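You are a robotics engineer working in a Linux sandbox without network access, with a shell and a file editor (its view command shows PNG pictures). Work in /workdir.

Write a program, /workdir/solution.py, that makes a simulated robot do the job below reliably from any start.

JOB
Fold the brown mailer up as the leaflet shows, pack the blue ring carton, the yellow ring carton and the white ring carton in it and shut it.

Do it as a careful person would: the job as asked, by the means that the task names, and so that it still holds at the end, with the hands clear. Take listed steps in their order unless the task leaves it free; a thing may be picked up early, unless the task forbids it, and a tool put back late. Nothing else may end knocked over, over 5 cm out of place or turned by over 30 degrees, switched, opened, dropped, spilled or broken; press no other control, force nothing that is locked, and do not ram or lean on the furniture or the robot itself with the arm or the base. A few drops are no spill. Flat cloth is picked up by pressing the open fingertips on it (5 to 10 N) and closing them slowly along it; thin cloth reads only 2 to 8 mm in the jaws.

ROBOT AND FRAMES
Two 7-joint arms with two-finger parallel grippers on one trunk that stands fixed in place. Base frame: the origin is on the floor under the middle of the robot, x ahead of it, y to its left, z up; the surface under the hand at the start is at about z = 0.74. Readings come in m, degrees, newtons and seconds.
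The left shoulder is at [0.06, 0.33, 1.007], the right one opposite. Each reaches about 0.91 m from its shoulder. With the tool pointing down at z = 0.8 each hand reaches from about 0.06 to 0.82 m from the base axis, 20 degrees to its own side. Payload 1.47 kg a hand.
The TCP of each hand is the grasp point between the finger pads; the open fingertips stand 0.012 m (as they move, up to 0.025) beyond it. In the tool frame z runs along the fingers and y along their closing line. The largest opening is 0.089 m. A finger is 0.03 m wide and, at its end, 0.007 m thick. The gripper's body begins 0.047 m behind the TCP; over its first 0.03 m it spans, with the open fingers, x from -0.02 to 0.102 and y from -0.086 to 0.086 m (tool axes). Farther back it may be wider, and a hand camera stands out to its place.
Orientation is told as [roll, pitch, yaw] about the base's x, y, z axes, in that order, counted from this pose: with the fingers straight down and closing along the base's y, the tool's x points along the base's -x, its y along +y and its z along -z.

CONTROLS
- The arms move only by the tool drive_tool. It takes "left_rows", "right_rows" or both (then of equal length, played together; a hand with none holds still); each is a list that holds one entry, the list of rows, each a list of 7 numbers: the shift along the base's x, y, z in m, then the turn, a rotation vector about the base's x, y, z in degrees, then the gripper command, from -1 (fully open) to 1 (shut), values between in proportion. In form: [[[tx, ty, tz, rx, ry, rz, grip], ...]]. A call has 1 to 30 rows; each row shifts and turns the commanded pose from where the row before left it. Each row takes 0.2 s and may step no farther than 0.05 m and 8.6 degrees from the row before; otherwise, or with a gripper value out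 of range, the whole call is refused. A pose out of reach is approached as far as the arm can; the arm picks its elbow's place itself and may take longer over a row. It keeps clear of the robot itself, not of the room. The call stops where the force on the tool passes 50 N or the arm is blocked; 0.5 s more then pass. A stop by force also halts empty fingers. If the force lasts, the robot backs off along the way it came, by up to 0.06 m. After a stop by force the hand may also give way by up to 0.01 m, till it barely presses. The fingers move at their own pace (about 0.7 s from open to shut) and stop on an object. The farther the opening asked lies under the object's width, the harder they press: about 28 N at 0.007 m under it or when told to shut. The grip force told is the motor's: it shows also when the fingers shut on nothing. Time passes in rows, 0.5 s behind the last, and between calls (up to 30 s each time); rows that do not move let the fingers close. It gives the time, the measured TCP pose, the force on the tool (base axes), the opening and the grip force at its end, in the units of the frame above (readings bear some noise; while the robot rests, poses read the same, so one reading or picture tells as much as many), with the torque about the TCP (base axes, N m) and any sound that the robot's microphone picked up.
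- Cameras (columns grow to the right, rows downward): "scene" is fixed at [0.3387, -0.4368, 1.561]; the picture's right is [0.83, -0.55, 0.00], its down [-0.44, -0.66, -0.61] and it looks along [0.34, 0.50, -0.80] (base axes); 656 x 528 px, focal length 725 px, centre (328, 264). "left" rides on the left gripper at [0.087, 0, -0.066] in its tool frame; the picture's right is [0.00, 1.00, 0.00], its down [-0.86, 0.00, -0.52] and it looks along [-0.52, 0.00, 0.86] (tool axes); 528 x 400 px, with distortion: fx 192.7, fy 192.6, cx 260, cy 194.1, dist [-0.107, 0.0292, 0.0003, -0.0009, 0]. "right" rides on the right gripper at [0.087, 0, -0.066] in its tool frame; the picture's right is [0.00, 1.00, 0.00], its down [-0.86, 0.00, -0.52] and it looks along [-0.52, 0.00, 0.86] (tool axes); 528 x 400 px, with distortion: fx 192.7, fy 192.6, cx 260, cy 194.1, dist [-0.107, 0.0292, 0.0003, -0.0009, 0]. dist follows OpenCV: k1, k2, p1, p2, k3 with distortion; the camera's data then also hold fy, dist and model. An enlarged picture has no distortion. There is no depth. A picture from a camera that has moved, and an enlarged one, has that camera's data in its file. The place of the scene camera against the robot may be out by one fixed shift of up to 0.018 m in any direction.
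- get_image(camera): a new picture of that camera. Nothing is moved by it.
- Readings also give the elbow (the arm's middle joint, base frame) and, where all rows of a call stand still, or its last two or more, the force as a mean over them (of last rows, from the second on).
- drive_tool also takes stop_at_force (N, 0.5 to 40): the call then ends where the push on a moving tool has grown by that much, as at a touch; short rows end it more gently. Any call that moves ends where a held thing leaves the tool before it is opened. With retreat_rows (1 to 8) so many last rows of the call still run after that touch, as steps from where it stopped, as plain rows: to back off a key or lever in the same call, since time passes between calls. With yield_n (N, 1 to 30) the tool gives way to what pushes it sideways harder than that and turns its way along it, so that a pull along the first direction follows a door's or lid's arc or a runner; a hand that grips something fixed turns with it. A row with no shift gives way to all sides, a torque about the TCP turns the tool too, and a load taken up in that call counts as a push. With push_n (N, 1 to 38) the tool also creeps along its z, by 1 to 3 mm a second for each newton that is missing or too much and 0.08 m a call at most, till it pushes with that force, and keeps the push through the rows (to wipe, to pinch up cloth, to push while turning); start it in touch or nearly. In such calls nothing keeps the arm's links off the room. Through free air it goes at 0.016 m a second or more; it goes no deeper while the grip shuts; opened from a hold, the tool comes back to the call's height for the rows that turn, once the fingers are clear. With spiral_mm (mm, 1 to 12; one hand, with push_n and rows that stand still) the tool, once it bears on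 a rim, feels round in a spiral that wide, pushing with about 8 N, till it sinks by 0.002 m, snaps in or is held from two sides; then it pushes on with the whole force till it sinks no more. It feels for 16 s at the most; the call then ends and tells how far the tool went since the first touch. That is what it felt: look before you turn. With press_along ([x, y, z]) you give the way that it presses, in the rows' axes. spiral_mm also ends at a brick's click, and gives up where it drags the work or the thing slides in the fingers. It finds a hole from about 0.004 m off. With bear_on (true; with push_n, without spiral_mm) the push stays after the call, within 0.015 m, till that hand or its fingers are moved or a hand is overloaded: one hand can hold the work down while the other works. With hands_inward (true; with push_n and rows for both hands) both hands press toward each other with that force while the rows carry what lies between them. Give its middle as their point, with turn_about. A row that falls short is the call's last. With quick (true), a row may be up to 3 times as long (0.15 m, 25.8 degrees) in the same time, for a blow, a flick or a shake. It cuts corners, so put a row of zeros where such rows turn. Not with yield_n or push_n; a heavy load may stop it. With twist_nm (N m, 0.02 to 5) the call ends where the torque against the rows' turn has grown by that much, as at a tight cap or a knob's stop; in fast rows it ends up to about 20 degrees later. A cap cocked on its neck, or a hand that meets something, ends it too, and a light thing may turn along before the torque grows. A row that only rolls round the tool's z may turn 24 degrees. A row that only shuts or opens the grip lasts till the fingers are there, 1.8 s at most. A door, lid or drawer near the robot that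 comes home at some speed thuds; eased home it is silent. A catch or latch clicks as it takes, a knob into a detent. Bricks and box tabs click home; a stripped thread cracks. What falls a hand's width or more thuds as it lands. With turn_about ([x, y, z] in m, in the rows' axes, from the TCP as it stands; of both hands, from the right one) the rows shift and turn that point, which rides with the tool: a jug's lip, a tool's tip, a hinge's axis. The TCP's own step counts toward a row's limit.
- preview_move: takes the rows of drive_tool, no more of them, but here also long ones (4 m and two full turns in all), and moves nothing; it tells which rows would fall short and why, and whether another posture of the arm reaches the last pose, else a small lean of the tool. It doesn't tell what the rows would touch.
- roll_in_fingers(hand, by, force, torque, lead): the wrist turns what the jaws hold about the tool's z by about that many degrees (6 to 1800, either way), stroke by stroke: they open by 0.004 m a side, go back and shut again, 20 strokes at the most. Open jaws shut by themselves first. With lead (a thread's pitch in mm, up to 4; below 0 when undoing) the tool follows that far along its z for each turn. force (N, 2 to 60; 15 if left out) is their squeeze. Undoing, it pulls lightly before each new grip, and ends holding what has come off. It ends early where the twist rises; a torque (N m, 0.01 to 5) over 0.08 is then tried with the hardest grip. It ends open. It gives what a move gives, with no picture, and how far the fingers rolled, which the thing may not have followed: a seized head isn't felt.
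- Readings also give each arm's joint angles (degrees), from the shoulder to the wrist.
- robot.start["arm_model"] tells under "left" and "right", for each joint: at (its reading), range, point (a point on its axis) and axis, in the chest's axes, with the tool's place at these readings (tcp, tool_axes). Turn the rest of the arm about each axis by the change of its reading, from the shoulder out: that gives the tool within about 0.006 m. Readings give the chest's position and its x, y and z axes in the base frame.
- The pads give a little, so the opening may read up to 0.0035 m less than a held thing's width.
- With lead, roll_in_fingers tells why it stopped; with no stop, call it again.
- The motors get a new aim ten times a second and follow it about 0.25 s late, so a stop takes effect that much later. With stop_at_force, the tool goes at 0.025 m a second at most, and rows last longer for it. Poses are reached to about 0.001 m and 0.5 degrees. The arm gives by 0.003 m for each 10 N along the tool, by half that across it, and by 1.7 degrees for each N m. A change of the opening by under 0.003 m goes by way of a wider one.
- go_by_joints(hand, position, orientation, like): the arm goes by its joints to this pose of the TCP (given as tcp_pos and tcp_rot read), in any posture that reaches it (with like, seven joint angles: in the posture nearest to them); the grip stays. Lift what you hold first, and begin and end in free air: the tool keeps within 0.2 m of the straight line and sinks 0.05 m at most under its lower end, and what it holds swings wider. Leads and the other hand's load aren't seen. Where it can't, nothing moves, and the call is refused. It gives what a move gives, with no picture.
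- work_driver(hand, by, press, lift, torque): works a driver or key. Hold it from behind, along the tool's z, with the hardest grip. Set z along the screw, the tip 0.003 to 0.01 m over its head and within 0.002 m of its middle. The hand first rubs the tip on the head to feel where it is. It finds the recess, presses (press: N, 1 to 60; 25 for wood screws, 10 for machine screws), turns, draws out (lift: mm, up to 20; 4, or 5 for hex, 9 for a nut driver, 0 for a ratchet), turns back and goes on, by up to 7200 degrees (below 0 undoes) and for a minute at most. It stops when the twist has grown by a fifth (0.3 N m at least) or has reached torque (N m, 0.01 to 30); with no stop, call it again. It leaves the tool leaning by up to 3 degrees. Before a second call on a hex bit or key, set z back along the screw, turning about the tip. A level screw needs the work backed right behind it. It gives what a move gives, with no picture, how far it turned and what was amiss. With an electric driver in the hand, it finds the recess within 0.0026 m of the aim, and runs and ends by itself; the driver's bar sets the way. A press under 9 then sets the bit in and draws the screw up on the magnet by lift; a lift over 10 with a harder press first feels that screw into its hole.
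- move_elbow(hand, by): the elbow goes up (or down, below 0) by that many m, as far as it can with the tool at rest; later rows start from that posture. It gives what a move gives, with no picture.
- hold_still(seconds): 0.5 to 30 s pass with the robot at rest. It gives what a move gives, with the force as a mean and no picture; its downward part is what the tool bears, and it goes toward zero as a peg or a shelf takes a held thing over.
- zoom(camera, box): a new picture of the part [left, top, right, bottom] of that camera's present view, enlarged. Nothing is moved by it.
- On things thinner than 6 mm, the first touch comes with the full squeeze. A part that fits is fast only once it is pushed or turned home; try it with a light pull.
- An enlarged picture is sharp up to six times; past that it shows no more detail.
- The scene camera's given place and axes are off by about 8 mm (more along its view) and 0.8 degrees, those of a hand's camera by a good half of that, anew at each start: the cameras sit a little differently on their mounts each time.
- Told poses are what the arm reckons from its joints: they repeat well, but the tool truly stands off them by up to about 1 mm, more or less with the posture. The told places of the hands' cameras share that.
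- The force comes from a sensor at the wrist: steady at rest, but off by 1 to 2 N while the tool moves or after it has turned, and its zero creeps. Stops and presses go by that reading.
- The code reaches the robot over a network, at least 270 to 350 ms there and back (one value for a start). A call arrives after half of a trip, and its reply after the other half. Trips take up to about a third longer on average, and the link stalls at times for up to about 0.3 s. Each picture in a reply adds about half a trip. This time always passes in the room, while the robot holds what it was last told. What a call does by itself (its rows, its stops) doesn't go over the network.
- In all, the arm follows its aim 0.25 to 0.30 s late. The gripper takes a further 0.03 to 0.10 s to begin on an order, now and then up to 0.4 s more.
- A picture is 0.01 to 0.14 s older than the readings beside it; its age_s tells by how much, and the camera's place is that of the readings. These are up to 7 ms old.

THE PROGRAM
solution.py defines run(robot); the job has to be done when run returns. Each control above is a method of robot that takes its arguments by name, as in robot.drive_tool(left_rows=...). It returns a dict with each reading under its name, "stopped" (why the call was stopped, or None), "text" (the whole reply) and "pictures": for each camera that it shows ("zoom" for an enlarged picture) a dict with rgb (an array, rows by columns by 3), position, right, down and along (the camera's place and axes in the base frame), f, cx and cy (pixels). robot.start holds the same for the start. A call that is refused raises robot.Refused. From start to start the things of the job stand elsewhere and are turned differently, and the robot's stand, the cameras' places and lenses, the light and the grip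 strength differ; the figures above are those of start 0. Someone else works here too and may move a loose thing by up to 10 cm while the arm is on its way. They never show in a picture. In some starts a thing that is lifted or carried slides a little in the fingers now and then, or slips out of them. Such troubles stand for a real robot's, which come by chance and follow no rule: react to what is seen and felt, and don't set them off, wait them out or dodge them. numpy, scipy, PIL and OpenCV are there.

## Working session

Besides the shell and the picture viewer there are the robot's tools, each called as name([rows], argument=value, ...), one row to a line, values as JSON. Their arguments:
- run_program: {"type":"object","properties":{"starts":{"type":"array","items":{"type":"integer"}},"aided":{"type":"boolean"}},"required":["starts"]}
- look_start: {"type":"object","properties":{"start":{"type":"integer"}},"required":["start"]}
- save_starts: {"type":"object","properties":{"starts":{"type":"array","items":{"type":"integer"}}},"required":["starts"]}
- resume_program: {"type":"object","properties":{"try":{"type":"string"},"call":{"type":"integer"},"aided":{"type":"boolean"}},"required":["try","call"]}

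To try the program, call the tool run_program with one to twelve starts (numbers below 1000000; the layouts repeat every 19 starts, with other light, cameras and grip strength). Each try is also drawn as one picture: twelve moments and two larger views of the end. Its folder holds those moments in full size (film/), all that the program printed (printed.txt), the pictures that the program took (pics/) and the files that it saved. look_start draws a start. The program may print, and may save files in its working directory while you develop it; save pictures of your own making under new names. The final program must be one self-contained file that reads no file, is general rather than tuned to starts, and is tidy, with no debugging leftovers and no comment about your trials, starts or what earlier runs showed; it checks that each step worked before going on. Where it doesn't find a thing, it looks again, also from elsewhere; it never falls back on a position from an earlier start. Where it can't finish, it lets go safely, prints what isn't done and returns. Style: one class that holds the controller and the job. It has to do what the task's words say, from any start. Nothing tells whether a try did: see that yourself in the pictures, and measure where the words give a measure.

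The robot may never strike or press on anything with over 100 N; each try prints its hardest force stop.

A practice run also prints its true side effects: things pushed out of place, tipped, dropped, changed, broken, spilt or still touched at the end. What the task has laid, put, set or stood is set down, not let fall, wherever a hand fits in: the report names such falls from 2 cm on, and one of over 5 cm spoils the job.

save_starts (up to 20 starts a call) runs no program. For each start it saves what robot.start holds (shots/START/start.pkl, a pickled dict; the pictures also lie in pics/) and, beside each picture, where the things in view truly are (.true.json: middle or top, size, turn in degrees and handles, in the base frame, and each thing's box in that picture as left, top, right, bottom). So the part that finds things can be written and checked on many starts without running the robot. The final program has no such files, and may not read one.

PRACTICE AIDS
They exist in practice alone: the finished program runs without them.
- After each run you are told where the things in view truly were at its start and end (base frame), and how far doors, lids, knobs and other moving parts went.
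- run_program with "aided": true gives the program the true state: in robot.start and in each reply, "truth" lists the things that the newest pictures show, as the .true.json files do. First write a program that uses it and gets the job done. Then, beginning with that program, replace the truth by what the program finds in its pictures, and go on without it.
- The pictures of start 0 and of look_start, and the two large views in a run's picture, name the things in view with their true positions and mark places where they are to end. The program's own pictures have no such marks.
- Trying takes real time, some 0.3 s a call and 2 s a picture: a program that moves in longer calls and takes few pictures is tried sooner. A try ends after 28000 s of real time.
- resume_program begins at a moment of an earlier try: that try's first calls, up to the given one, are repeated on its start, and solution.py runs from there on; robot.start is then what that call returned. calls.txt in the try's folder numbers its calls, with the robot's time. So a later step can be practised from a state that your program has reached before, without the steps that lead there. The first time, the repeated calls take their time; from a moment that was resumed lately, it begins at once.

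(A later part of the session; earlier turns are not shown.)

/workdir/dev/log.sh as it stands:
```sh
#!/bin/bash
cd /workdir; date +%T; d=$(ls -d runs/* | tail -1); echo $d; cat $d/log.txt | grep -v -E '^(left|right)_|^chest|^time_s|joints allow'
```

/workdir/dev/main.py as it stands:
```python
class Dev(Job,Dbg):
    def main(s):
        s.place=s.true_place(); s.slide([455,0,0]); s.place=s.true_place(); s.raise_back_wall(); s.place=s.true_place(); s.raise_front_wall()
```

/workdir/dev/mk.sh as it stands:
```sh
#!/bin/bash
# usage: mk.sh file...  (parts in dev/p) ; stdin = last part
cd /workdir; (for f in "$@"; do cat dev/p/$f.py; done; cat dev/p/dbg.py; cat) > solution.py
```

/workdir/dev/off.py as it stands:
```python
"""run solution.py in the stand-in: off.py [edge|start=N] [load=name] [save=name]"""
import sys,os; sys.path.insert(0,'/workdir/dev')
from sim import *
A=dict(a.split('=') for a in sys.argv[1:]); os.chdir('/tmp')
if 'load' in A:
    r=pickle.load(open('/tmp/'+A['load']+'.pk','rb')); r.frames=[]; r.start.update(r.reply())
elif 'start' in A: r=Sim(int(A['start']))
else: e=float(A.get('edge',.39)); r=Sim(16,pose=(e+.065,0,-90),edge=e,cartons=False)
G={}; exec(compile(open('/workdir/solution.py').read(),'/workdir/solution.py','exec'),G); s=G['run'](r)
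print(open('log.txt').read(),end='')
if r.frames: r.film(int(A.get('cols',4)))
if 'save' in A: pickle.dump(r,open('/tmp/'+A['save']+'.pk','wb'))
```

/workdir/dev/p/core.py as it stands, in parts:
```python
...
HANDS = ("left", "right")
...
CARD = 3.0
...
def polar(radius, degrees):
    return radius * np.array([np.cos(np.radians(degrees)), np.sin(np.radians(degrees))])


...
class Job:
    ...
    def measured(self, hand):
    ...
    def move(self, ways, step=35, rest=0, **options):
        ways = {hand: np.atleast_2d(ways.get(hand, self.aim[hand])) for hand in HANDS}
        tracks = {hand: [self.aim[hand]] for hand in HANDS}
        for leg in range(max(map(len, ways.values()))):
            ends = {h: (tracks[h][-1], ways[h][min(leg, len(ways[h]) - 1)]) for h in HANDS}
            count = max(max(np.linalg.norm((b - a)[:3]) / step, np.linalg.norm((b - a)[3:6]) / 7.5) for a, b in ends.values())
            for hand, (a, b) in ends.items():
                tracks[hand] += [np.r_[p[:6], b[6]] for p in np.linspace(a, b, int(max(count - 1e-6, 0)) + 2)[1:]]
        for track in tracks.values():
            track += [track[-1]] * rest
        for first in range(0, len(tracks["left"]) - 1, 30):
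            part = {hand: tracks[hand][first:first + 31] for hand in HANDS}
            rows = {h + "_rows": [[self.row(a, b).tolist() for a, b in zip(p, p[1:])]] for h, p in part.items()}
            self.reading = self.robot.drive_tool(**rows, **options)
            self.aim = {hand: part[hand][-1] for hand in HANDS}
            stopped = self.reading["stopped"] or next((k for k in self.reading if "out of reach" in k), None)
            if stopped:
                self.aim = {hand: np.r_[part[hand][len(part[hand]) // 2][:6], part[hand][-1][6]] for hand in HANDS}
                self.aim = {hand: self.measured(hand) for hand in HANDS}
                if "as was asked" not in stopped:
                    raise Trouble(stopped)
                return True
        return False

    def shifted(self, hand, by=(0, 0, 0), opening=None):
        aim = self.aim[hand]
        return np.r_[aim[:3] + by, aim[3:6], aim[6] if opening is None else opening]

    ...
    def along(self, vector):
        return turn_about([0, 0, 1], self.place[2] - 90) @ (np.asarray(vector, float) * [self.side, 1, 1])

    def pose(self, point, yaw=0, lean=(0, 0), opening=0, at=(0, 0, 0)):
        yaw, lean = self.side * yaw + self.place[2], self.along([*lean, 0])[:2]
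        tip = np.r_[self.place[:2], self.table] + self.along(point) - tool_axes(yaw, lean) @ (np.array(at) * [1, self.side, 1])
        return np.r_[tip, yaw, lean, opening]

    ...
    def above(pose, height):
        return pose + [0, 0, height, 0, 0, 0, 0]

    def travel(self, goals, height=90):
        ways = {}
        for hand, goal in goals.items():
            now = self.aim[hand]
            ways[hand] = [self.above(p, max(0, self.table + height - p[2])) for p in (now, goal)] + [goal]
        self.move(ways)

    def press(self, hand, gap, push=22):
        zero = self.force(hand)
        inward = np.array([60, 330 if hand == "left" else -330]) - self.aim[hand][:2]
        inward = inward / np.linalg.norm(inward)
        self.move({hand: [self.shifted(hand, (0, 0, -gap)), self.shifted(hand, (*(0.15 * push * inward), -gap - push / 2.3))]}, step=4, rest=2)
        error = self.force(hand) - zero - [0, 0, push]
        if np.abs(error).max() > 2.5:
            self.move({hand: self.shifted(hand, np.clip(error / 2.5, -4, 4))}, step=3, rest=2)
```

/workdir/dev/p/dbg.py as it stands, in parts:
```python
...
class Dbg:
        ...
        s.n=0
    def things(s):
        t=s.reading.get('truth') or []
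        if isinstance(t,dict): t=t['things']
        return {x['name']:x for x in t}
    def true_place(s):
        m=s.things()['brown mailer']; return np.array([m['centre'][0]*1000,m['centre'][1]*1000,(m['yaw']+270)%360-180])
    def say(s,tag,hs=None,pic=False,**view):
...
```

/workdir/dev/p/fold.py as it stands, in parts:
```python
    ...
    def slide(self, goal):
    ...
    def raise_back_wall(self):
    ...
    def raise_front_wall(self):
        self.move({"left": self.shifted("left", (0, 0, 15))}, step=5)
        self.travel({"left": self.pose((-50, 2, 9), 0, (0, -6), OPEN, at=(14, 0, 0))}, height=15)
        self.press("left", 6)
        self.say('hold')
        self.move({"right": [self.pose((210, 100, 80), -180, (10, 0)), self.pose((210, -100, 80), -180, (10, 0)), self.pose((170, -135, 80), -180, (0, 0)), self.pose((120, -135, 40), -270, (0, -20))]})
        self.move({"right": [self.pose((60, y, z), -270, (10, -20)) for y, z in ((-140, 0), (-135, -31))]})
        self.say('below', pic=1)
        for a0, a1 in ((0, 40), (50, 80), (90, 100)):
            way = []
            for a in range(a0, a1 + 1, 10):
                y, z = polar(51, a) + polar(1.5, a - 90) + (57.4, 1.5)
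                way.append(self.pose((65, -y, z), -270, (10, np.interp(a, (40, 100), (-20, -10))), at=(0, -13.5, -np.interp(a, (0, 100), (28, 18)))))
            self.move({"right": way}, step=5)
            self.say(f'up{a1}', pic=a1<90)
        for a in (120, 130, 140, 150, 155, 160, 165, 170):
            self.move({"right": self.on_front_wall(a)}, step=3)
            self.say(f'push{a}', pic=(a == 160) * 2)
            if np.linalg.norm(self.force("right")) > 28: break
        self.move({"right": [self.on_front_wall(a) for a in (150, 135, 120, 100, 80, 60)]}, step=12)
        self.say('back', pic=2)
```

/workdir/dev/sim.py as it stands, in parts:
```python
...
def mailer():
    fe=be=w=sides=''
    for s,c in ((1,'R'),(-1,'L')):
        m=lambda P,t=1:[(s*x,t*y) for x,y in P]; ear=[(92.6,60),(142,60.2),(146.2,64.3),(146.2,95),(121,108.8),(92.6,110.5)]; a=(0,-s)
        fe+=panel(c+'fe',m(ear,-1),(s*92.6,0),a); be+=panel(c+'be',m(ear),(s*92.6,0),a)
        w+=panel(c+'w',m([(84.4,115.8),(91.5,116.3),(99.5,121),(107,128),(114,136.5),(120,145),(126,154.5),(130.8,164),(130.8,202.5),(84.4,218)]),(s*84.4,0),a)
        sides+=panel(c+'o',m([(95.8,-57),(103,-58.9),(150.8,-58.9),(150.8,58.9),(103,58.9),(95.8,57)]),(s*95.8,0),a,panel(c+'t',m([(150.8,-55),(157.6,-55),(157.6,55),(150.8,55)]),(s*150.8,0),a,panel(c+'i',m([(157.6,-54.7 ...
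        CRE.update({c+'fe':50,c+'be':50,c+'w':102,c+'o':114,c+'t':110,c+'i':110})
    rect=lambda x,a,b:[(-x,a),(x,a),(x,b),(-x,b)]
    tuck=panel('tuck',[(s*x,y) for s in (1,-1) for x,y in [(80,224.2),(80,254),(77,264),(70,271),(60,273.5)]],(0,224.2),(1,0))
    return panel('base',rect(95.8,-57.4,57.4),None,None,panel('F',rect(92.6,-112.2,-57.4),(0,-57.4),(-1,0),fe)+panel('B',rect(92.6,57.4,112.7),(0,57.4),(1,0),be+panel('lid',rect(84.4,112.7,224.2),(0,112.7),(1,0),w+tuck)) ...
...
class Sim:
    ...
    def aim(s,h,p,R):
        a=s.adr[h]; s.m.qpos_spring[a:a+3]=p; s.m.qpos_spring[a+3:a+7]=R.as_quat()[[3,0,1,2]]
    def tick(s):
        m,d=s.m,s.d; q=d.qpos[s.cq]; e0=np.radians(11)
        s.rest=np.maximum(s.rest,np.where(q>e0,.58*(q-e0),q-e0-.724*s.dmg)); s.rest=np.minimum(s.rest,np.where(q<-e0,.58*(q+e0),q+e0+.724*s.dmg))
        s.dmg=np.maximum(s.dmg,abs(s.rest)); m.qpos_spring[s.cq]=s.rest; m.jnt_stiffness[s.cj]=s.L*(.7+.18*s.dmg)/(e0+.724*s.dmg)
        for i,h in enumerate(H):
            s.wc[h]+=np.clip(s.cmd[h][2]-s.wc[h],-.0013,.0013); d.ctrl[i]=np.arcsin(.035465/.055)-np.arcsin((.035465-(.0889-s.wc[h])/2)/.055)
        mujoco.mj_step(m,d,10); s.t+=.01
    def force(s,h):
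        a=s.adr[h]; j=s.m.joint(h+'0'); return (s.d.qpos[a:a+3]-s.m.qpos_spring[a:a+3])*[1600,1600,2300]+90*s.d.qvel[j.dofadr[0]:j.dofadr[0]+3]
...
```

```bash
cd /workdir && sed -i 's/ear=\[(92.6,60),(142,60.2)/ear=[(92.6,60.9),(142,60.9)/' dev/sim.py && sed -i 's/np.where(q>e0,.58\*(q-e0),q-e0-.724\*s.dmg)/np.where(q>e0,.595*(q-e0),q-e0-.68*s.dmg)/; s/np.where(q<-e0,.58\*(q+e0),q+e0+.724\*s.dmg)/np.where(q<-e0,.595*(q+e0),q+e0+.68*s.dmg)/; s/(e0+.724\*s.dmg)/(e0+.68*s.dmg)/' dev/sim.py && python - <<'E'
s=open('dev/p/fold.py').read()
s=s.replace("for a in (120, 130, 140, 150, 155, 160, 165, 170):","for a in (120, 140, 150, 161):")
s+='''
    def hold_base(self):
        self.travel({self.holder: self.pose((-58, 0, 9), 270, (-15, 0), 30, at=(14, 0, 0))}, height=85)
        self.press(self.holder, 6)

    def let_go(self, hand):
        self.move({hand: self.shifted(hand, (0, 0, 16))}, step=5)
        self.move({hand: self.shifted(hand, (0, 0, 75))})

    def on_ear(self, end, angle, radius=36):
        x, y = polar(radius, angle) + polar(1.5, angle - 90)
        return self.pose((92.6 + x, end * (59 - y + 6.5 * np.cos(np.radians(angle))), 27), -270, (28, 0), at=(-15, 0, -2))

    def fold_ear(self, end):
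        start = self.on_ear(end, 0, 33) + np.r_[self.along((0, end * 42, 0)), 0, 0, 0, 0]
        outside = start + np.r_[self.along((45, 0, 50)), 0, 0, 0, 0]
        self.travel({self.worker: outside}, height=70)
        self.move({self.worker: start}, step=20)
        self.say('ear0', pic=1)
        self.move({self.worker: [self.on_ear(end, a) for a in range(0, 166, 15)]}, step=10)
        self.say('ear', pic=1)
        self.move({self.worker: [self.on_ear(end, a) for a in (140, 110, 80, 50)] + [self.above(self.on_ear(end, 30, 75), 50)]}, step=20)
        self.say('ear done', pic=2*(end>0))

    def on_side_wall(self, x, z, lean=0, opening=60):
        """The inner finger's back edge at this point."""
        return self.pose((x, -3, z), 0, (lean, 0), opening, at=(0, opening / 2 + 6.5, 0))

    def lift_side_wall(self):
        hand = self.worker
        self.travel({hand: self.on_side_wall(222, 10, -2)}, height=70)
        self.move({hand: self.on_side_wall(222, -0.5, -2)}, step=4)
        self.say('table')
        self.move({hand: self.on_side_wall(206.5, -0.3, -2)}, step=3, rest=1)
        self.say('preload', pic=1)
        self.move({hand: [self.on_side_wall(*(polar(110, a) + (95.8, 0)), -2) for a in range(4, 49, 4)]}, step=8)
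        self.say('lifted', pic=1)
        self.move({hand: [self.on_side_wall(*(polar(r, a) + (95.8, 0)), -2) for r, a in ((112, 25), (130, 15), (126, 2))]}, step=25)
        self.say('released', pic=2)

    def roll_side_wall(self):
        hand = self.worker
        self.move({hand: [self.on_side_wall(*(polar(111, a) + (95.8 + 8.5, -22)), np.interp(a, (15, 40), (0, 10))) for a in range(15, 91, 5)]}, step=12)
        self.say('upright', pic=1)
        way = [self.on_side_wall(*(polar(np.interp(a, (0, 90), (36, 46)), 90 + a) + polar(np.interp(a, (0, 90), (1.5, 5)), a) + (95.8, 56.5)), 10) for a in range(10, 91, 10)]
        self.move({hand: way}, step=8)
        self.say('over', pic=2)
        for angles in ((100, 110), (120, 130), (140, 150), (158, 166), (173, 180)):
            way = []
            for a in angles:
                x, z = polar(33, 90 + a) + polar(1.5, a) + (89, 56.5)
                lean = np.interp(a, (110, 160), (10, 0))
                opening = (np.interp(a, (100, 120), (108, 97.3)) - x) / np.cos(np.radians(lean))
                way += [self.pose((x, -3, z), 0, (lean, 0), opening, at=(0, opening / 2, 0))] * 2
            self.move({hand: way}, step=10)
            self.say(f'roll{a}', pic=a in (110, 150))
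        self.move({hand: self.shifted(hand, opening=0)}, rest=2)
        self.say('squeezed', pic=2)
        self.move({hand: self.shifted(hand, opening=30)}, rest=2)
        self.say('opened', pic=2)
'''
open('dev/p/fold.py','w').write(s)
E
dev/mk.sh core fold < dev/main.py; python dev/off.py start=16 save=walls | cut -c1-190 | grep back
dev/mk.sh core fold <<'E'
class Dev(Job,Dbg):
    def main(s):
        s.place=s.true_place(); s.press('left',0); s.fold_ear(-1); s.fold_ear(1); s.let_go('left')
        s.side=-1; s.travel({'left':s.pose((170,-40,90),-270,(20,0))}); s.place=s.true_place(); s.hold_base(); s.fold_ear(1); s.fold_ear(-1); s.place=s.true_place(); s.lift_side_wall(); s.roll_side_wall()
E
python dev/off.py load=walls save=side1 cols=5| cut -c1-220
```

```text
back t57 L(-15 -23 9)f(1 1 21) R(190 140 60)f(0 -0 0) M(-0.0 -1.4 1.5)-0.2/0 B=74 lid=-12 Lbe=-0 Rbe=-0  !leftbox/lid=1 rightbox/Rw=0 Rw/rightbody=0
back t90 L(-51 16 4)f(0 1 22) R(61 -88 42)f(0 -0 2) M(-0.0 3.3 1.6)1.1/0 F=66 Lfe=-0 Rfe=-0 
ear0 t97 L(-51 13 4)f(1 3 43) R(138 -109 17)f(-0 0 -0) M(-0.0 -0.1 1.6)0.0/0 F=78 B=74 lid=-12  !WIDE right=509
ear t102 L(-51 13 3)f(1 3 43) R(71 -41 18)f(1 1 1) M(-0.0 -0.1 1.5)0.0/0 F=65 Rfe=153  !WIDE right=480 F/rightpouter=1
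ear done t105 L(-51 13 3)f(0 2 43) R(170 -28 67)f(0 0 0) M(0.0 -0.1 1.6)0.0/0 F=78 Rfe=85  !WIDE right=454
ear0 t108 L(-51 13 3)f(0 2 43) R(138 109 17)f(-0 0 -0) M(0.0 -0.1 1.6)0.0/0  !WIDE right=484
ear t113 L(-54 14 3)f(-4 4 43) R(76 40 15)f(8 -3 -5) M(-3.1 4.7 1.5)3.1/0 B=64 Rbe=135 Rw=6  !WIDE right=473 Rw/rightmouter=13
ear done t116 L(-54 14 3)f(-4 3 43) R(170 29 67)f(0 -0 0) M(-3.0 4.6 1.5)3.0/0 B=74 Rbe=74 Rw=-0  !WIDE right=452
ear0 t139 L(-138 108 9)f(0 -0 -0) R(44 -0 6)f(-1 1 22)w30.1 M(0.1 -0.1 1.6)-0.0/0 
ear t144 L(-74 39 10)f(-6 -3 1) R(48 1 6)f(4 2 22)w30.1 M(5.3 3.2 1.6)-2.1/0 B=69 Lbe=140 Lw=3  !lid/rightmouter=0 Lw/leftpouter=6
ear done t147 L(-171 28 59)f(-0 -0 0) R(48 0 6)f(4 2 22)w30.1 M(5.3 3.2 1.6)-2.1/0 B=75 Lbe=77 Lw=-0 
ear0 t151 L(-138 -110 9)f(0 -0 -0) R(48 0 6)f(4 2 22)w30.1 M(5.2 3.1 1.6)-2.1/0 
ear t155 L(-75 -42 10)f(-7 2 2) R(48 -1 6)f(4 0 22)w30.2 M(6.2 0.8 1.6)-0.8/0 F=67 Lfe=157  !F/rightpouter=1 Lbe/leftpouter=0 F/leftmouter=6 Lfe/leftmouter=6
ear done t158 L(-171 -29 59)f(-0 0 0) R(48 -1 6)f(4 0 22)w30.2 M(6.2 0.8 1.6)-0.8/0 F=78 Lfe=87 
table t169 L(-259 -4 0)f(-1 0 21)w60.7 R(41 -1 6)f(3 0 22)w30.3 M(-0.2 0.0 1.6)-0.0/0 
preload t172 L(-251 -4 1)f(-13 0 22)w59.4 R(41 -1 6)f(3 0 22)w30.3 M(-0.2 0.0 1.6)-0.0/0 
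lifted t175 L(-207 -4 74)f(-2 -0 0)w59.8 R(41 -1 6)f(3 0 22)w30.3 M(-0.2 0.0 1.6)-0.0/0 Lo=16 Lt=38 Li=18 
released t177 L(-259 -4 1)f(-1 0 11)w60.3 R(41 -1 6)f(3 0 22)w30.3 M(-0.2 0.0 1.6)-0.0/0 Lo=3 Lt=17 Li=4 
upright t181 L(-141 -4 74)f(-1 -0 1)w59.9 R(41 -1 6)f(3 0 22)w30.3 M(-0.2 0.0 1.6)-0.0/0 B=73 Lbe=82 Lo=69 Lt=34 Li=14 
over t184 L(-86 -4 47)f(-0 -0 2)w60.1 R(41 -1 6)f(3 0 22)w30.3 M(-0.2 0.0 1.6)-0.0/0 B=77 Lfe=90 Lbe=90 Lo=87 Lt=62 Li=46 
roll110 t186 L(-80 -4 34)f(1 0 3)w46.0 R(41 -1 6)f(3 0 22)w30.3 M(-0.2 0.0 1.6)-0.1/0 Lfe=89 Lbe=89 Lt=55 Li=72  !lid/rightmouter=2
roll130 t188 L(-81 -4 28)f(-1 0 5)w35.5 R(41 -1 6)f(3 0 22)w30.1 M(-0.2 0.1 1.6)-0.1/0 lid=-14 Lo=88 Lt=47 Li=94  !lid/rightmouter=4
roll150 t189 L(-84 -4 24)f(0 0 11)w27.9 R(41 -1 6)f(3 -0 22)w29.6 M(-0.3 0.1 1.5)-0.1/0 F=79 B=78 lid=-15 Lt=45 Li=107  !lid/rightmouter=6
roll166 t191 L(-87 -4 20)f(1 0 11)w20.9 R(41 -2 6)f(3 -1 22)w29.1 M(-0.3 0.1 1.5)-0.1/0 F=80 B=79 lid=-21 Lo=89 Lt=49 Li=114  !lid/rightmouter=16 F/rightpouter=11
roll180 t193 L(-91 -4 18)f(2 0 9)w13.7 R(41 -3 7)f(3 -2 24)w28.5 M(-0.3 0.1 1.6)-0.1/0 B=81 lid=-25 Lt=55 Li=118  !F/rightpouter=20 lid/rightmouter=22
squeezed t194 L(-94 -4 16)f(-2 0 4)w8.8 R(40 -3 8)f(2 -3 26)w27.9 M(-0.9 0.4 1.6)0.1/0 F=82 B=82 lid=-28 Lfe=90 Lbe=90 Lt=60 Li=120  !F/rightpouter=28 lid/rightmouter=30
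opened t196 L(-90 -4 15)f(4 0 3)w30.5 R(40 -3 7)f(1 -3 24)w30.0 M(-0.9 0.4 1.6)0.1/0 F=81 B=81 lid=-22 Lt=52 Li=110  !F/rightpouter=21 lid/rightmouter=22
```

View /workdir/view/s.png

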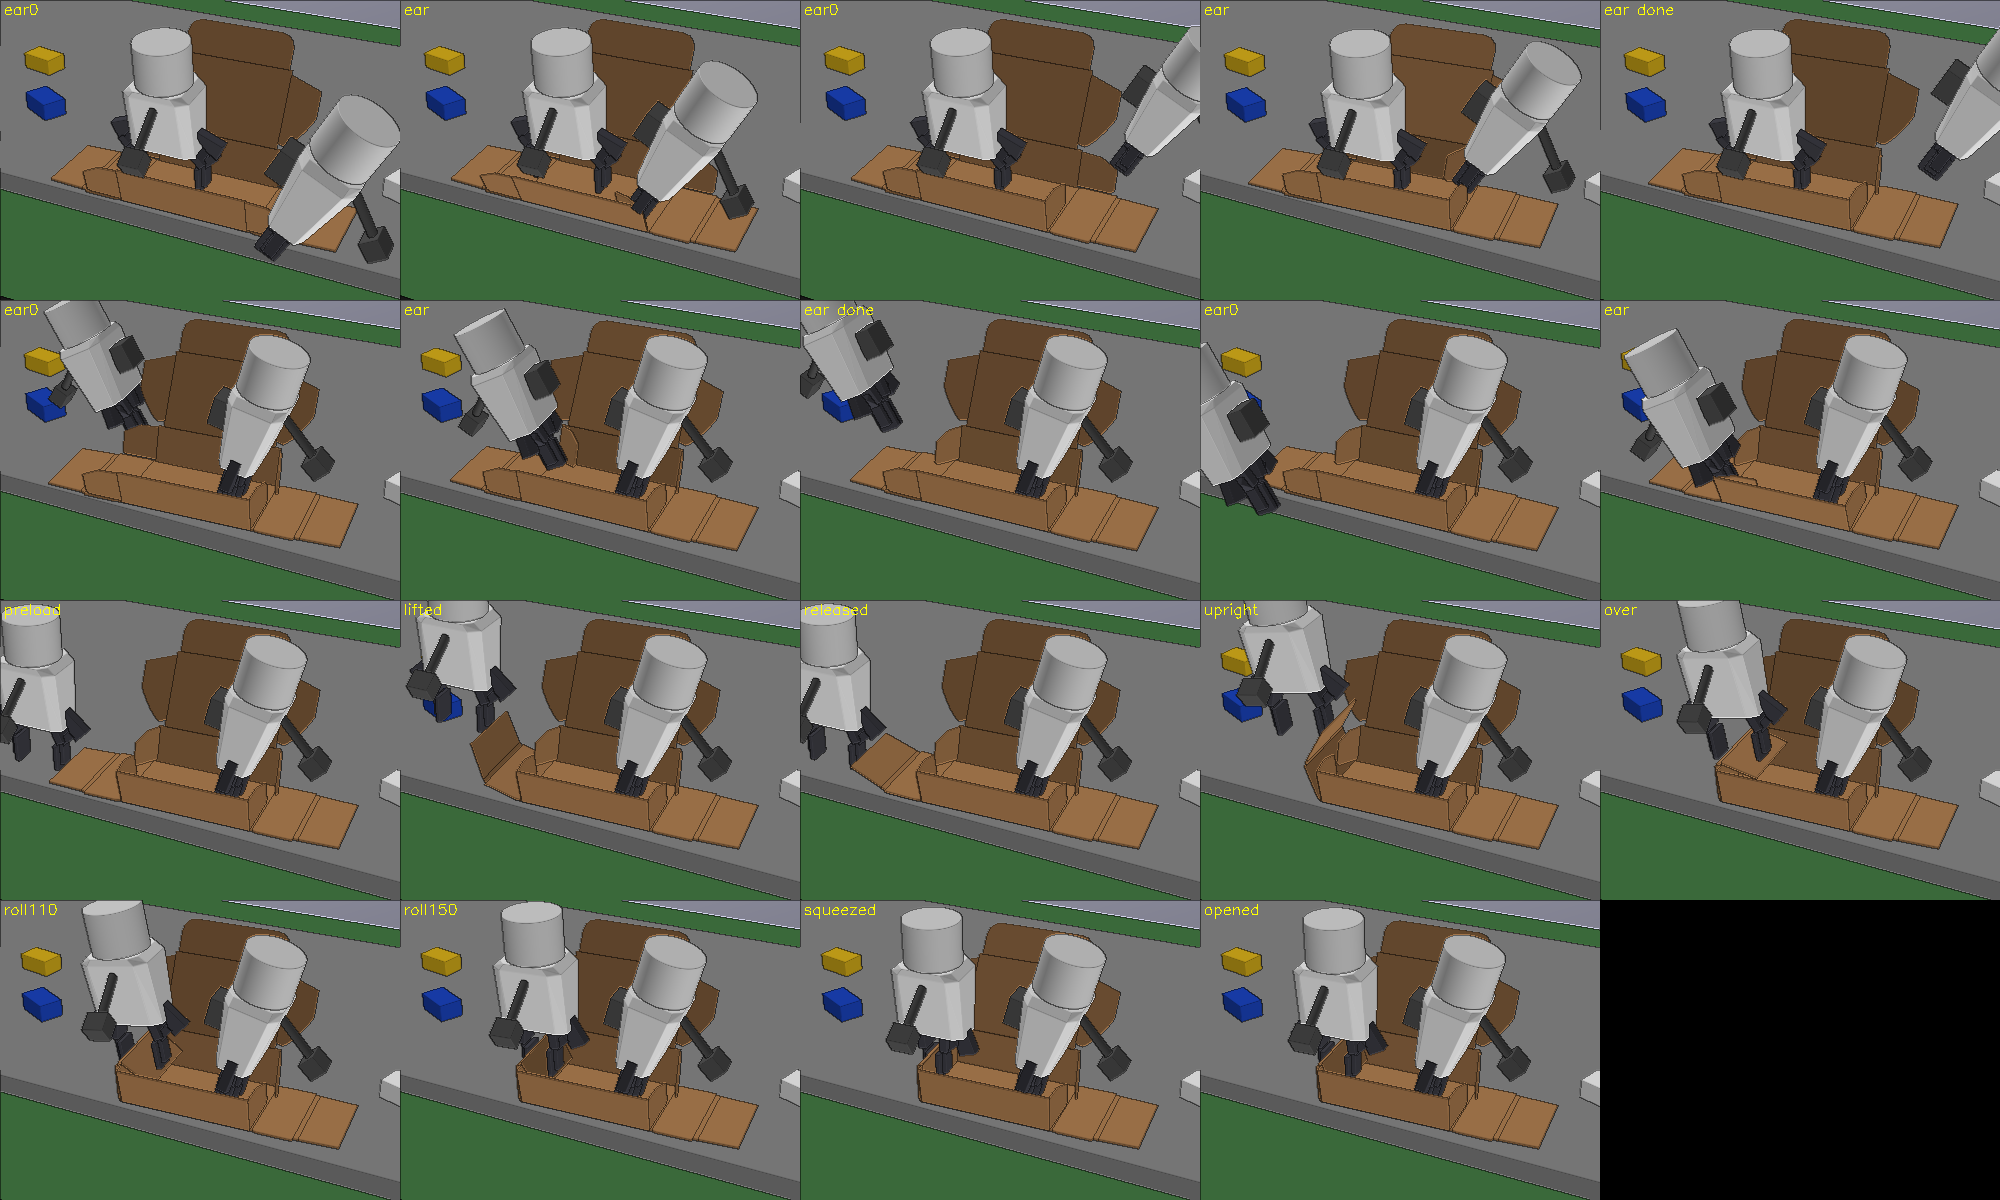

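```bash
cd /workdir && python - <<'E'
s=open('dev/p/core.py').read()
i=s.index('    def travel'); j=s.index('    def press')
s=s[:i]+'''    def home(self, hand, yaw=None):
        """A free spot beside the mailer, where the hand can turn round."""
        now = self.aim[hand]
        spot = np.r_[self.place[:2], self.table] + (-70, 225 if hand == "left" else -225, 110)
        return np.r_[spot, now[3] if yaw is None else yaw, 0, 0, now[6]]

    def travel(self, goals, height=90):
        ways = {}
        for hand, goal in goals.items():
            up, over = (self.above(p, max(0, self.table + height - p[2])) for p in (self.aim[hand], goal))
            turn = [self.home(hand), self.home(hand, goal[3])] if abs(goal[3] - up[3]) > 60 else [up, up]
            ways[hand] = [up, *turn, over, goal]
        self.move(ways)

'''+s[j:]
s=s.replace("""            for hand, (a, b) in ends.items():
""","""            if leg and all(np.allclose(a, b) for a, b in ends.values()):
                continue
            for hand, (a, b) in ends.items():
""")
open('dev/p/core.py','w').write(s)
s=open('dev/p/fold.py').read()
s=s.replace("for a in (120, 140, 150, 161):","for a in (120, 140, 146):")
s=s.replace("""(150, 135, 120, 100, 80, 60)]}, step=12)
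        self.say('back', pic=2)
""","""(135, 120, 100, 80, 60)]}, step=12)
        self.let_go("left")
        self.move({hand: self.home(hand) for hand in HANDS})
        self.say('back', pic=2)
""")
i=s.index('    def hold_base'); j=s.index('    def on_side_wall')
s=s[:i]+'''    def hold_front_wall(self):
        grasp = self.pose((-55, -57.4, 24), 270, (-10, 0), CARD)
        self.travel({self.holder: self.pose((-55, -66, 24), 270, (-10, 0), 50)}, height=75)
        self.move({self.holder: grasp}, step=3)
        self.move({self.holder: self.shifted(self.holder, opening=0)}, rest=1)
        self.say('pinched', pic=1)

    def release_front_wall(self, hand):
        self.move({hand: self.shifted(hand, opening=30)})
        self.move({hand: [self.shifted(hand, (0, 0, 60)), self.home(hand)]})

    def let_go(self, hand):
        self.move({hand: self.shifted(hand, (0, 0, 16))}, step=5)
        self.move({hand: self.shifted(hand, (0, 0, 75))})

    def on_ear(self, end, angle, radius=36):
        x, y = polar(radius, angle) + polar(1.5, angle - 90)
        lean = (np.interp(angle, (30, 120), (28, 5)), np.interp(angle, (60, 135), (0, -20))) if end > 0 else (5, 0)
        return self.pose((92.6 + x, end * (59 - y + 6.5 * np.cos(np.radians(angle))), 27), -270, lean, at=(-15, 0, -2))

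    def fold_ear(self, end):
        start = self.on_ear(end, 0, 33) + np.r_[self.along((0, end * 38, 0)), 0, 0, 0, 0]
        outside = start + np.r_[self.along((20, 0, 50)), 0, 0, 0, 0]
        self.travel({self.worker: outside}, height=65)
        self.move({self.worker: start}, step=20)
        self.say('ear0', pic=end > 0)
        self.move({self.worker: [self.on_ear(end, a) for a in np.linspace(0, 160 if end > 0 else 150, 12)]}, step=10)
        self.say('ear', pic=1)
        self.move({self.worker: [self.on_ear(end, a) for a in (140, 110, 80, 50)] + [self.above(self.on_ear(end, 30, 75), 50)]}, step=20)
        self.say('ear done', pic=2*(end>0))

'''+s[j:]
s=s.replace("""way += [self.pose((x, -3, z), 0, (lean, 0), opening, at=(0, opening / 2, 0))] * 2
            self.move({hand: way}, step=10)""","""way.append(self.pose((x, -3, z), 0, (lean, 0), opening, at=(0, opening / 2, 0)))
            self.move({hand: way}, step=2.5)""")
open('dev/p/fold.py','w').write(s)
E
sed -i 's/ear=\[(92.6,60.9),(142,60.9)/ear=[(92.6,61.6),(142,61.6)/' dev/sim.py
dev/mk.sh core fold < dev/main.py; python dev/off.py start=16 save=walls | cut -c1-190 | grep back
cat > dev/main2.py <<'E'
class Dev(Job,Dbg):
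    def main(s):
        s.place=s.true_place(); s.hold_front_wall(); s.fold_ear(-1); s.fold_ear(1)
        s.side=-1; s.hold_front_wall(); s.release_front_wall('left'); s.fold_ear(-1); s.fold_ear(1); s.lift_side_wall(); s.roll_side_wall()
E
dev/mk.sh core fold < dev/main2.py; python dev/off.py load=walls save=side1 cols=5| cut -c1-220
```

```text
back t60 L(-15 -23 9)f(1 1 21) R(190 140 60)f(0 -0 0) M(-0.0 -1.5 1.5)-0.3/0 B=78 lid=-17 Lbe=-0 Rbe=-0  !leftbox/lid=1 rightbox/Rw=2 Rw/rightbody=1
back t97 L(-225 -72 110)f(-0 -0 0) R(225 -68 110)f(0 0 0) M(0.1 1.7 1.5)0.7/0 F=77  !WIDE right=467
pinched t111 L(-55 -57 24)f(-0 -0 0)w2.9 R(225 -73 110)f(0 0 0) M(-0.1 -0.2 1.6)-0.1/0 F=90 B=78 lid=-17  !WIDE right=467
ear0 t114 L(-55 -57 24)f(-0 -0 0)w2.9 R(140 -105 24)f(-0 -0 -0) M(-0.0 -0.1 1.6)-0.1/0  !WIDE right=467
ear t118 L(-56 -58 24)f(-1 -2 0)w2.8 R(78 -33 24)f(1 2 -0) M(-1.5 -1.5 1.8)-0.6/0 Rfe=150 
ear done t120 L(-55 -57 24)f(-0 -0 0)w2.9 R(173 -28 74)f(0 0 0) M(-2.4 -0.1 2.2)-0.1/1 Rfe=84 
ear0 t124 L(-55 -57 24)f(0 0 0)w2.9 R(138 105 18)f(-0 -0 -0) M(-2.4 -0.0 2.2)-0.0/1 
ear t128 L(-56 -57 24)f(-2 1 0)w2.9 R(75 40 24)f(2 -1 1) M(-6.0 0.9 2.5)0.4/1 F=89 B=70 Rfe=123 Rbe=142  !Rfe/rightpouter=2
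ear done t131 L(-55 -57 24)f(-0 -0 0)w2.9 R(171 28 68)f(0 -0 0) M(-4.7 0.1 2.4)0.1/1 B=78 Rfe=84 Rbe=78 
pinched t136 L(-55 -57 24)f(0 -0 -0)w2.9 R(55 -57 24)f(0 0 0)w2.9 M(-4.6 -0.0 2.5)0.0/1 
ear0 t142 L(-140 -105 24)f(0 0 -0) R(55 -57 24)f(0 -0 0)w2.9 M(-4.8 -0.0 2.6)0.0/1 
ear t146 L(-77 -33 24)f(-1 2 0) R(56 -58 24)f(1 -2 -0)w2.9 M(-3.1 -1.4 2.6)0.4/1 Lfe=156 
ear done t149 L(-173 -28 74)f(-0 0 0) R(55 -57 24)f(0 -0 0)w2.9 M(-3.3 -0.0 2.7)0.0/1 Lfe=87 
ear0 t152 L(-138 105 18)f(0 0 -0) R(55 -57 24)f(0 -0 0)w2.9 M(-3.4 -0.0 2.8)0.1/1 
ear t156 L(-75 40 24)f(-1 -0 0) R(56 -57 24)f(1 0 0)w2.9 M(-1.5 0.6 2.9)-0.3/1 B=70 Lfe=132 Lbe=149  !Lfe/leftmouter=2
ear done t159 L(-171 28 68)f(-0 -0 0) R(55 -57 24)f(0 -0 0)w2.9 M(-2.7 -0.0 2.9)0.1/1 B=78 Lfe=87 Lbe=82 
table t172 L(-259 -3 1)f(-0 -0 1)w60.0 R(55 -57 24)f(0 -0 0)w2.9 M(-3.5 -0.1 3.2)0.1/2 
preload t174 L(-247 -3 2)f(-6 0 1)w59.3 R(58 -58 24)f(5 -1 0)w2.9 M(0.4 -0.3 3.4)-0.1/1 
lifted t177 L(-206 -3 83)f(0 0 0)w59.9 R(55 -57 24)f(0 0 0)w2.9 M(-2.1 0.0 3.3)0.0/2 Lo=4 Lt=8 
released t180 L(-258 -3 6)f(-0 -0 -0)w59.9 R(55 -57 24)f(0 -0 0)w2.9 M(-2.3 -0.0 3.3)0.1/2 
upright t184 L(-141 -3 83)f(-1 -0 1)w59.9 R(56 -57 24)f(1 -0 -0)w2.9 M(-0.8 -0.1 3.3)-0.0/2 Lfe=88 Lbe=86 Lo=79 Lt=18 Li=6 
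over t187 L(-86 -3 56)f(-1 -0 2)w60.0 R(56 -57 24)f(1 0 -1)w2.9 M(-0.8 0.1 3.1)-0.0/1 B=81 Lfe=90 Lbe=96 Lo=90 Lt=66 Li=26 
roll110 t189 L(-80 -3 44)f(0 -0 2)w46.0 R(55 -57 24)f(0 0 -1)w2.9 M(-1.0 0.0 3.0)0.0/1 Lbe=89 Lo=86 Lt=70 Li=44 
roll130 t191 L(-81 -3 36)f(-2 -0 3)w35.3 R(56 -58 24)f(2 -0 -1)w2.9 M(0.2 -0.0 3.2)-0.1/1 F=90 B=82 Lbe=91 Lo=88 Li=62 
roll150 t192 L(-85 -3 29)f(-1 -0 2)w26.8 R(56 -58 24)f(1 -0 -1)w2.9 M(0.2 -0.1 3.2)-0.0/1 Lt=68 Li=82 
roll166 t194 L(-89 -3 26)f(-1 -0 3)w18.5 R(56 -58 24)f(1 -0 -1)w2.9 M(0.2 -0.1 3.1)-0.0/1 B=83 Lbe=92 Lo=90 Lt=67 Li=99 
roll180 t195 L(-93 -3 25)f(-1 0 3)w10.8 R(56 -58 24)f(1 -0 -1)w2.9 M(0.2 -0.1 3.0)-0.0/1 Lbe=90 Lt=68 Li=110 
squeezed t197 L(-93 -3 24)f(-1 0 1)w8.9 R(56 -58 24)f(1 -0 -1)w2.9 M(-0.1 -0.2 2.9)0.0/1 B=84 Lt=66 Li=114 
opened t198 L(-91 -3 24)f(1 0 1)w30.2 R(54 -57 24)f(-1 -0 -1)w2.9 M(-2.4 -0.2 2.8)0.2/1 F=89 Lbe=89 Lo=88 Lt=62 Li=97 
```

```bash
cd /workdir && python - <<'E'
s=open('dev/p/fold.py').read()
s=s.replace("""opening=0)}, rest=1)
        self.say('pinched'""","""opening=0)}, rest=1)
        self.move({self.holder: self.shifted(self.holder, (0, 0, -2.5))}, rest=1)
        self.say('pinched'""")
open('dev/p/fold.py','w').write(s)
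E
cat > dev/main.py <<'E'
class Dev(Job,Dbg):
    def main(s):
        say=s.say; s.say=lambda *a,**k:None
        s.place=s.true_place(); s.slide([455,20,0]); s.place=s.true_place(); s.raise_back_wall(); s.place=s.true_place(); s.raise_front_wall()
        s.say=say; s.say('walls')
        s.place=s.true_place(); s.hold_front_wall(); s.fold_ear(1); s.fold_ear(-1)
        s.side=-1; s.hold_front_wall(); s.release_front_wall('left'); s.fold_ear(1); s.fold_ear(-1); s.lift_side_wall(); s.roll_side_wall()
E
dev/mk.sh core fold < dev/main.py
```

```text
(no output)
```

run_program(starts=[16], aided=true)

```text
start 16: the program ran to its end; ended at 205 s after 88 calls; force stops 0; side effects: mailer front is still touched; picture: runs/017_start16/film.png
truly, at the start (base frame, m): brown mailer middle [0.498, 0.074, 0.741], turned -91.0 degrees; blue ring carton middle [0.582, 0.338, 0.754], turned 153.0 degrees; brown mailer inside top [0.502, 0.074, 0.743], turned -91.0 degrees; yellow ring carton middle [0.723, 0.434, 0.754], turned 169.0 degrees; white ring carton middle [0.572, -0.263, 0.754], turned 160.0 degrees; brown mailer left inner wall middle [0.5, 0.259, 0.741], turned to 0.0 degrees (shut 90.0, open 0.0); brown mailer right inner wall middle [0.495, -0.111, 0.741], turned to 0.0 degrees (shut 90.0, open 0.0); brown mailer left wall top middle [0.5, 0.228, 0.741], turned to 0.0 degrees (shut 90.0, open 0.0); brown mailer right wall top middle [0.496, -0.08, 0.741], turned to 0.0 degrees (shut 90.0, open 0.0); brown mailer left front ear middle [0.416, 0.193, 0.741], turned to -0.0 degrees (shut 90.0, open 0.0); brown mailer right front ear middle [0.412, -0.042, 0.741], turned to -0.0 degrees (shut 90.0, open 0.0); brown mailer right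 outer wall middle [0.496, -0.049, 0.741], turned to -0.0 degrees (shut 90.0, open 0.0); brown mailer left outer wall middle [0.499, 0.198, 0.741], turned to -0.0 degrees (shut 90.0, open 0.0); brown mailer right back ear middle [0.58, -0.045, 0.741], turned to 0.0 degrees (shut 90.0, open 0.0); brown mailer left back ear middle [0.583, 0.191, 0.741], turned to 0.0 degrees (shut 90.0, open 0.0); steel flask middle [0.615, 0.555, 0.807], turned -90.0 degrees
truly, at the end (base frame, m): brown mailer middle [0.452, 0.026, 0.742], turned -89.0 degrees; blue ring carton middle [0.582, 0.338, 0.754], turned 153.0 degrees; brown mailer inside top [0.456, 0.026, 0.743], turned -89.0 degrees; yellow ring carton middle [0.723, 0.434, 0.754], turned 169.0 degrees; white ring carton middle [0.572, -0.263, 0.754], turned 160.0 degrees; brown mailer left front ear middle [0.417, 0.122, 0.768], turned to 81.1 degrees (shut 90.0, open 0.0); brown mailer right front ear middle [0.421, -0.07, 0.768], turned to 82.0 degrees (shut 90.0, open 0.0); brown mailer left back ear middle [0.493, 0.129, 0.774], turned to 68.6 degrees (shut 90.0, open 0.0); brown mailer left outer wall middle [0.449, 0.15, 0.742], turned to 0.0 degrees (shut 90.0, open 0.0); brown mailer front wall middle [0.394, 0.025, 0.769], turned to 89.8 degrees (shut 90.0, open 0.0); brown mailer left wall top middle [0.448, 0.181, 0.742], turned to 0.6 degrees (shut 90.0, open 0.0); brown mailer right outer wall middle [0.454, -0.097, 0.742], turned to 0.2 degrees (shut 90.0, open 0.0); brown mailer left inner wall middle [0.448, 0.211, 0.742], turned to 0.7 degrees (shut 90.0, open 0.0); brown mailer right back ear middle [0.496, -0.072, 0.774], turned to 75.3 degrees (shut 90.0, open 0.0); brown mailer back wall middle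 [0.518, 0.028, 0.768], turned to 71.4 degrees (shut 90.0, open 0.0); brown mailer right wall top middle [0.455, -0.128, 0.742], turned to 0.0 degrees (shut 90.0, open 0.0)
truly, parts that move: brown mailer left inner wall turns from 90 (shut) to 0 (open) degrees: 0 at the start, 0 to 0.7 on the way, 0.7 at the end; brown mailer right inner wall turns from 90 (shut) to 0 (open) degrees: 0 at the start, 0 to 0 on the way, -0 at the end; brown mailer left wall top turns from 90 (shut) to 0 (open) degrees: 0 at the start, 0 to 0.6 on the way, 0.6 at the end; brown mailer right wall top turns from 90 (shut) to 0 (open) degrees: 0 at the start, 0 to 0 on the way, 0 at the end; brown mailer left front ear turns from 90 (shut) to 0 (open) degrees: -0 at the start, -3.1 to 157.7 on the way, 81.1 at the end; brown mailer right front ear turns from 90 (shut) to 0 (open) degrees: -0 at the start, -3 to 159.5 on the way, 82 at the end; brown mailer right outer wall turns from 90 (shut) to 0 (open) degrees: -0 at the start, -0 to 0.2 on the way, 0.2 at the end; brown mailer left outer wall turns from 90 (shut) to 0 (open) degrees: -0 at the start, -0 to 0.2 on the way, 0 at the end
```

```bash
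/workdir/dev/log.sh
```

```text
04:43:56
runs/017_start16
walls t96 L(-225 -71 110)f(-0 -0 1) R(227 -71 111)f(1 -2 0) M(-1.0 -1.0 1.0)1.0/0 Lfe=-1 Lbe=-8 Rfe=-1 Rw=9 
pinched t111 L(-55 -58 24)f(-3 1 7)w2.9 R(226 -74 112)f(1 -2 0) M(1.0 -0.0 1.0)0.0/0 F=90 B=75 
ear0 t114 L(-55 -57 24)f(-2 1 7)w2.9 R(139 105 19)f(1 -2 -1) M(1.0 -0.0 2.0)0.0/0 Rbe=-8 
ear t118 L(-56 -57 24)f(-2 1 7)w3.3 R(75 39 25)f(2 -2 -0) M(0.0 1.0 2.0)0.0/0 B=72 lid=-13 Rbe=147 
ear done t121 L(-56 -57 24)f(-3 2 6)w2.9 R(171 28 70)f(1 -2 -1) M(0.0 1.0 2.0)0.0/0 Rbe=75 
ear0 t125 L(-56 -57 24)f(-3 1 7)w2.9 R(140 -105 25)f(1 -2 0) M(0.0 1.0 1.0)0.0/0 
ear t129 L(-56 -57 24)f(-3 1 7)w2.9 R(78 -34 25)f(2 -1 0) M(0.0 1.0 2.0)0.0/0 Rfe=160 
ear done t132 L(-56 -57 24)f(-3 2 6)w2.9 R(174 -29 75)f(1 -2 0) M(0.0 1.0 1.0)0.0/0 Rfe=82 
pinched t138 L(-55 -57 24)f(-2 1 7)w2.9 R(56 -58 25)f(2 -4 5)w2.9 M(1.0 -0.0 1.0)0.0/0 
ear0 t146 L(-139 105 18)f(-3 2 -1) R(55 -57 25)f(0 -2 4)w2.9 M(0.0 0.0 2.0)0.0/0 
ear t150 L(-74 40 24)f(-2 2 1) R(55 -57 25)f(0 -2 4)w3.3 M(0.0 1.0 2.0)0.0/0 Lbe=149 
ear done t153 L(-172 28 68)f(-3 2 -1) R(55 -57 25)f(1 -2 5)w2.9 M(0.0 1.0 2.0)0.0/0 Lbe=76 
ear0 t156 L(-142 -105 23)f(-2 2 0) R(55 -57 25)f(0 -2 5)w2.9 M(0.0 1.0 2.0)0.0/0 
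ear t160 L(-78 -35 24)f(-3 3 -0) R(55 -57 25)f(2 -2 5)w3.3 M(0.0 0.0 2.0)0.0/0 Lfe=158 
ear done t163 L(-174 -29 73)f(-2 2 0) R(55 -57 25)f(1 -1 4)w2.9 M(0.0 1.0 2.0)0.0/0 Lfe=81 
table t175 L(-259 -3 1)f(-1 -1 3)w60.5 R(55 -57 25)f(1 -2 5)w2.9 M(0.0 1.0 2.0)0.0/0 
preload t178 L(-244 -3 0)f(-2 1 0)w60.1 R(55 -57 25)f(2 -3 7)w2.9 M(0.0 1.0 2.0)0.0/0 
lifted t181 L(-207 -3 83)f(-0 1 -0)w60.5 R(55 -57 25)f(1 -2 5)w2.9 M(0.0 1.0 2.0)0.0/0 
released t183 L(-258 -4 5)f(-0 1 0)w60.5 R(55 -57 25)f(1 -2 5)w2.9 M(0.0 1.0 2.0)0.0/0 
upright t188 L(-141 -3 82)f(0 0 0)w60.5 R(55 -57 25)f(0 -2 4)w2.9 M(0.0 1.0 2.0)0.0/0 
over t190 L(-86 -3 55)f(-0 0 1)w60.5 R(55 -57 25)f(0 -2 4)w2.9 M(0.0 1.0 2.0)0.0/0 
roll110 t194 L(-80 -3 42)f(0 0 0)w46.4 R(55 -57 25)f(1 -2 4)w2.9 M(0.0 1.0 2.0)0.0/0 
roll130 t196 L(-80 -4 34)f(-0 0 1)w34.3 R(55 -57 25)f(1 -2 5)w2.9 M(0.0 1.0 2.0)0.0/0 Lfe=86 
roll150 t197 L(-85 -3 28)f(-0 1 0)w26.4 R(55 -57 25)f(1 -3 5)w2.9 M(0.0 1.0 2.0)0.0/0 Lbe=74 
roll166 t199 L(-88 -3 24)f(-0 0 0)w17.2 R(55 -57 25)f(1 -2 5)w2.9 M(0.0 1.0 2.0)0.0/0 
roll180 t200 L(-93 -3 23)f(-0 1 0)w10.3 R(55 -57 25)f(1 -3 4)w2.9 M(0.0 1.0 2.0)0.0/0 
squeezed t202 L(-93 -3 23)f(1 1 0)w3.3 R(55 -57 25)f(1 -2 5)w2.9 M(0.0 1.0 2.0)0.0/0 Lfe=90 
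opened t204 L(-93 -3 23)f(0 0 0)w29.9 R(55 -57 25)f(0 -2 5)w2.9 M(0.0 1.0 2.0)0.0/0 Lfe=81 Lbe=69 
```

```bash
cd /workdir && grep -E " (9[5-7]|16[2-9]|17[0-9])\." runs/017_start16/calls.txt; python - <<'E'
s=open('dev/p/dbg.py').read()
s=s.replace("    def things(s):","""    def resume(s,side,**yaws):
        s.side=side; s.place=s.true_place()
        for h,y in yaws.items(): s.aim[h][3]=y; s.aim[h]=s.measured(h)
    def things(s):""")
open('dev/p/dbg.py','w').write(s)
E
dev/mk.sh core fold <<'E'
class Dev(Job,Dbg):
    def main(s):
        s.resume(-1); h='left'; s.say('start')
        s.move({h:s.on_side_wall(222,-0.5,-2)},step=4,rest=2); s.say('table')
        for x in (213,210,208,206,204,202,200):
            s.move({h:s.on_side_wall(x,-0.3,-2)},step=3,rest=2); s.say(f'x{x} {s.measured(h)[1]-s.place[1]:.1f}')
            if abs(s.force(h)[1])>5: break
        for a0,a1 in ((2,6),(8,20),(24,48)):
            s.move({h: [s.on_side_wall(*(polar(x-95.8, a) + (95.8, 0)), -2) for a in range(a0, a1+1, 4)]}, step=8); s.say('lift')
        s.move({h: [s.on_side_wall(*(polar(r, a) + (95.8, 0)), -2) for r, a in ((112, 25), (130, 15), (126, 2))]}, step=25)
        s.say('released', pic=2); s.roll_side_wall()
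E
```

```text
40 95.7 s drive_tool
69 163.0 s drive_tool
70 169.9 s drive_tool
71 173.7 s drive_tool
72 175.2 s drive_tool
73 177.5 s drive_tool
```

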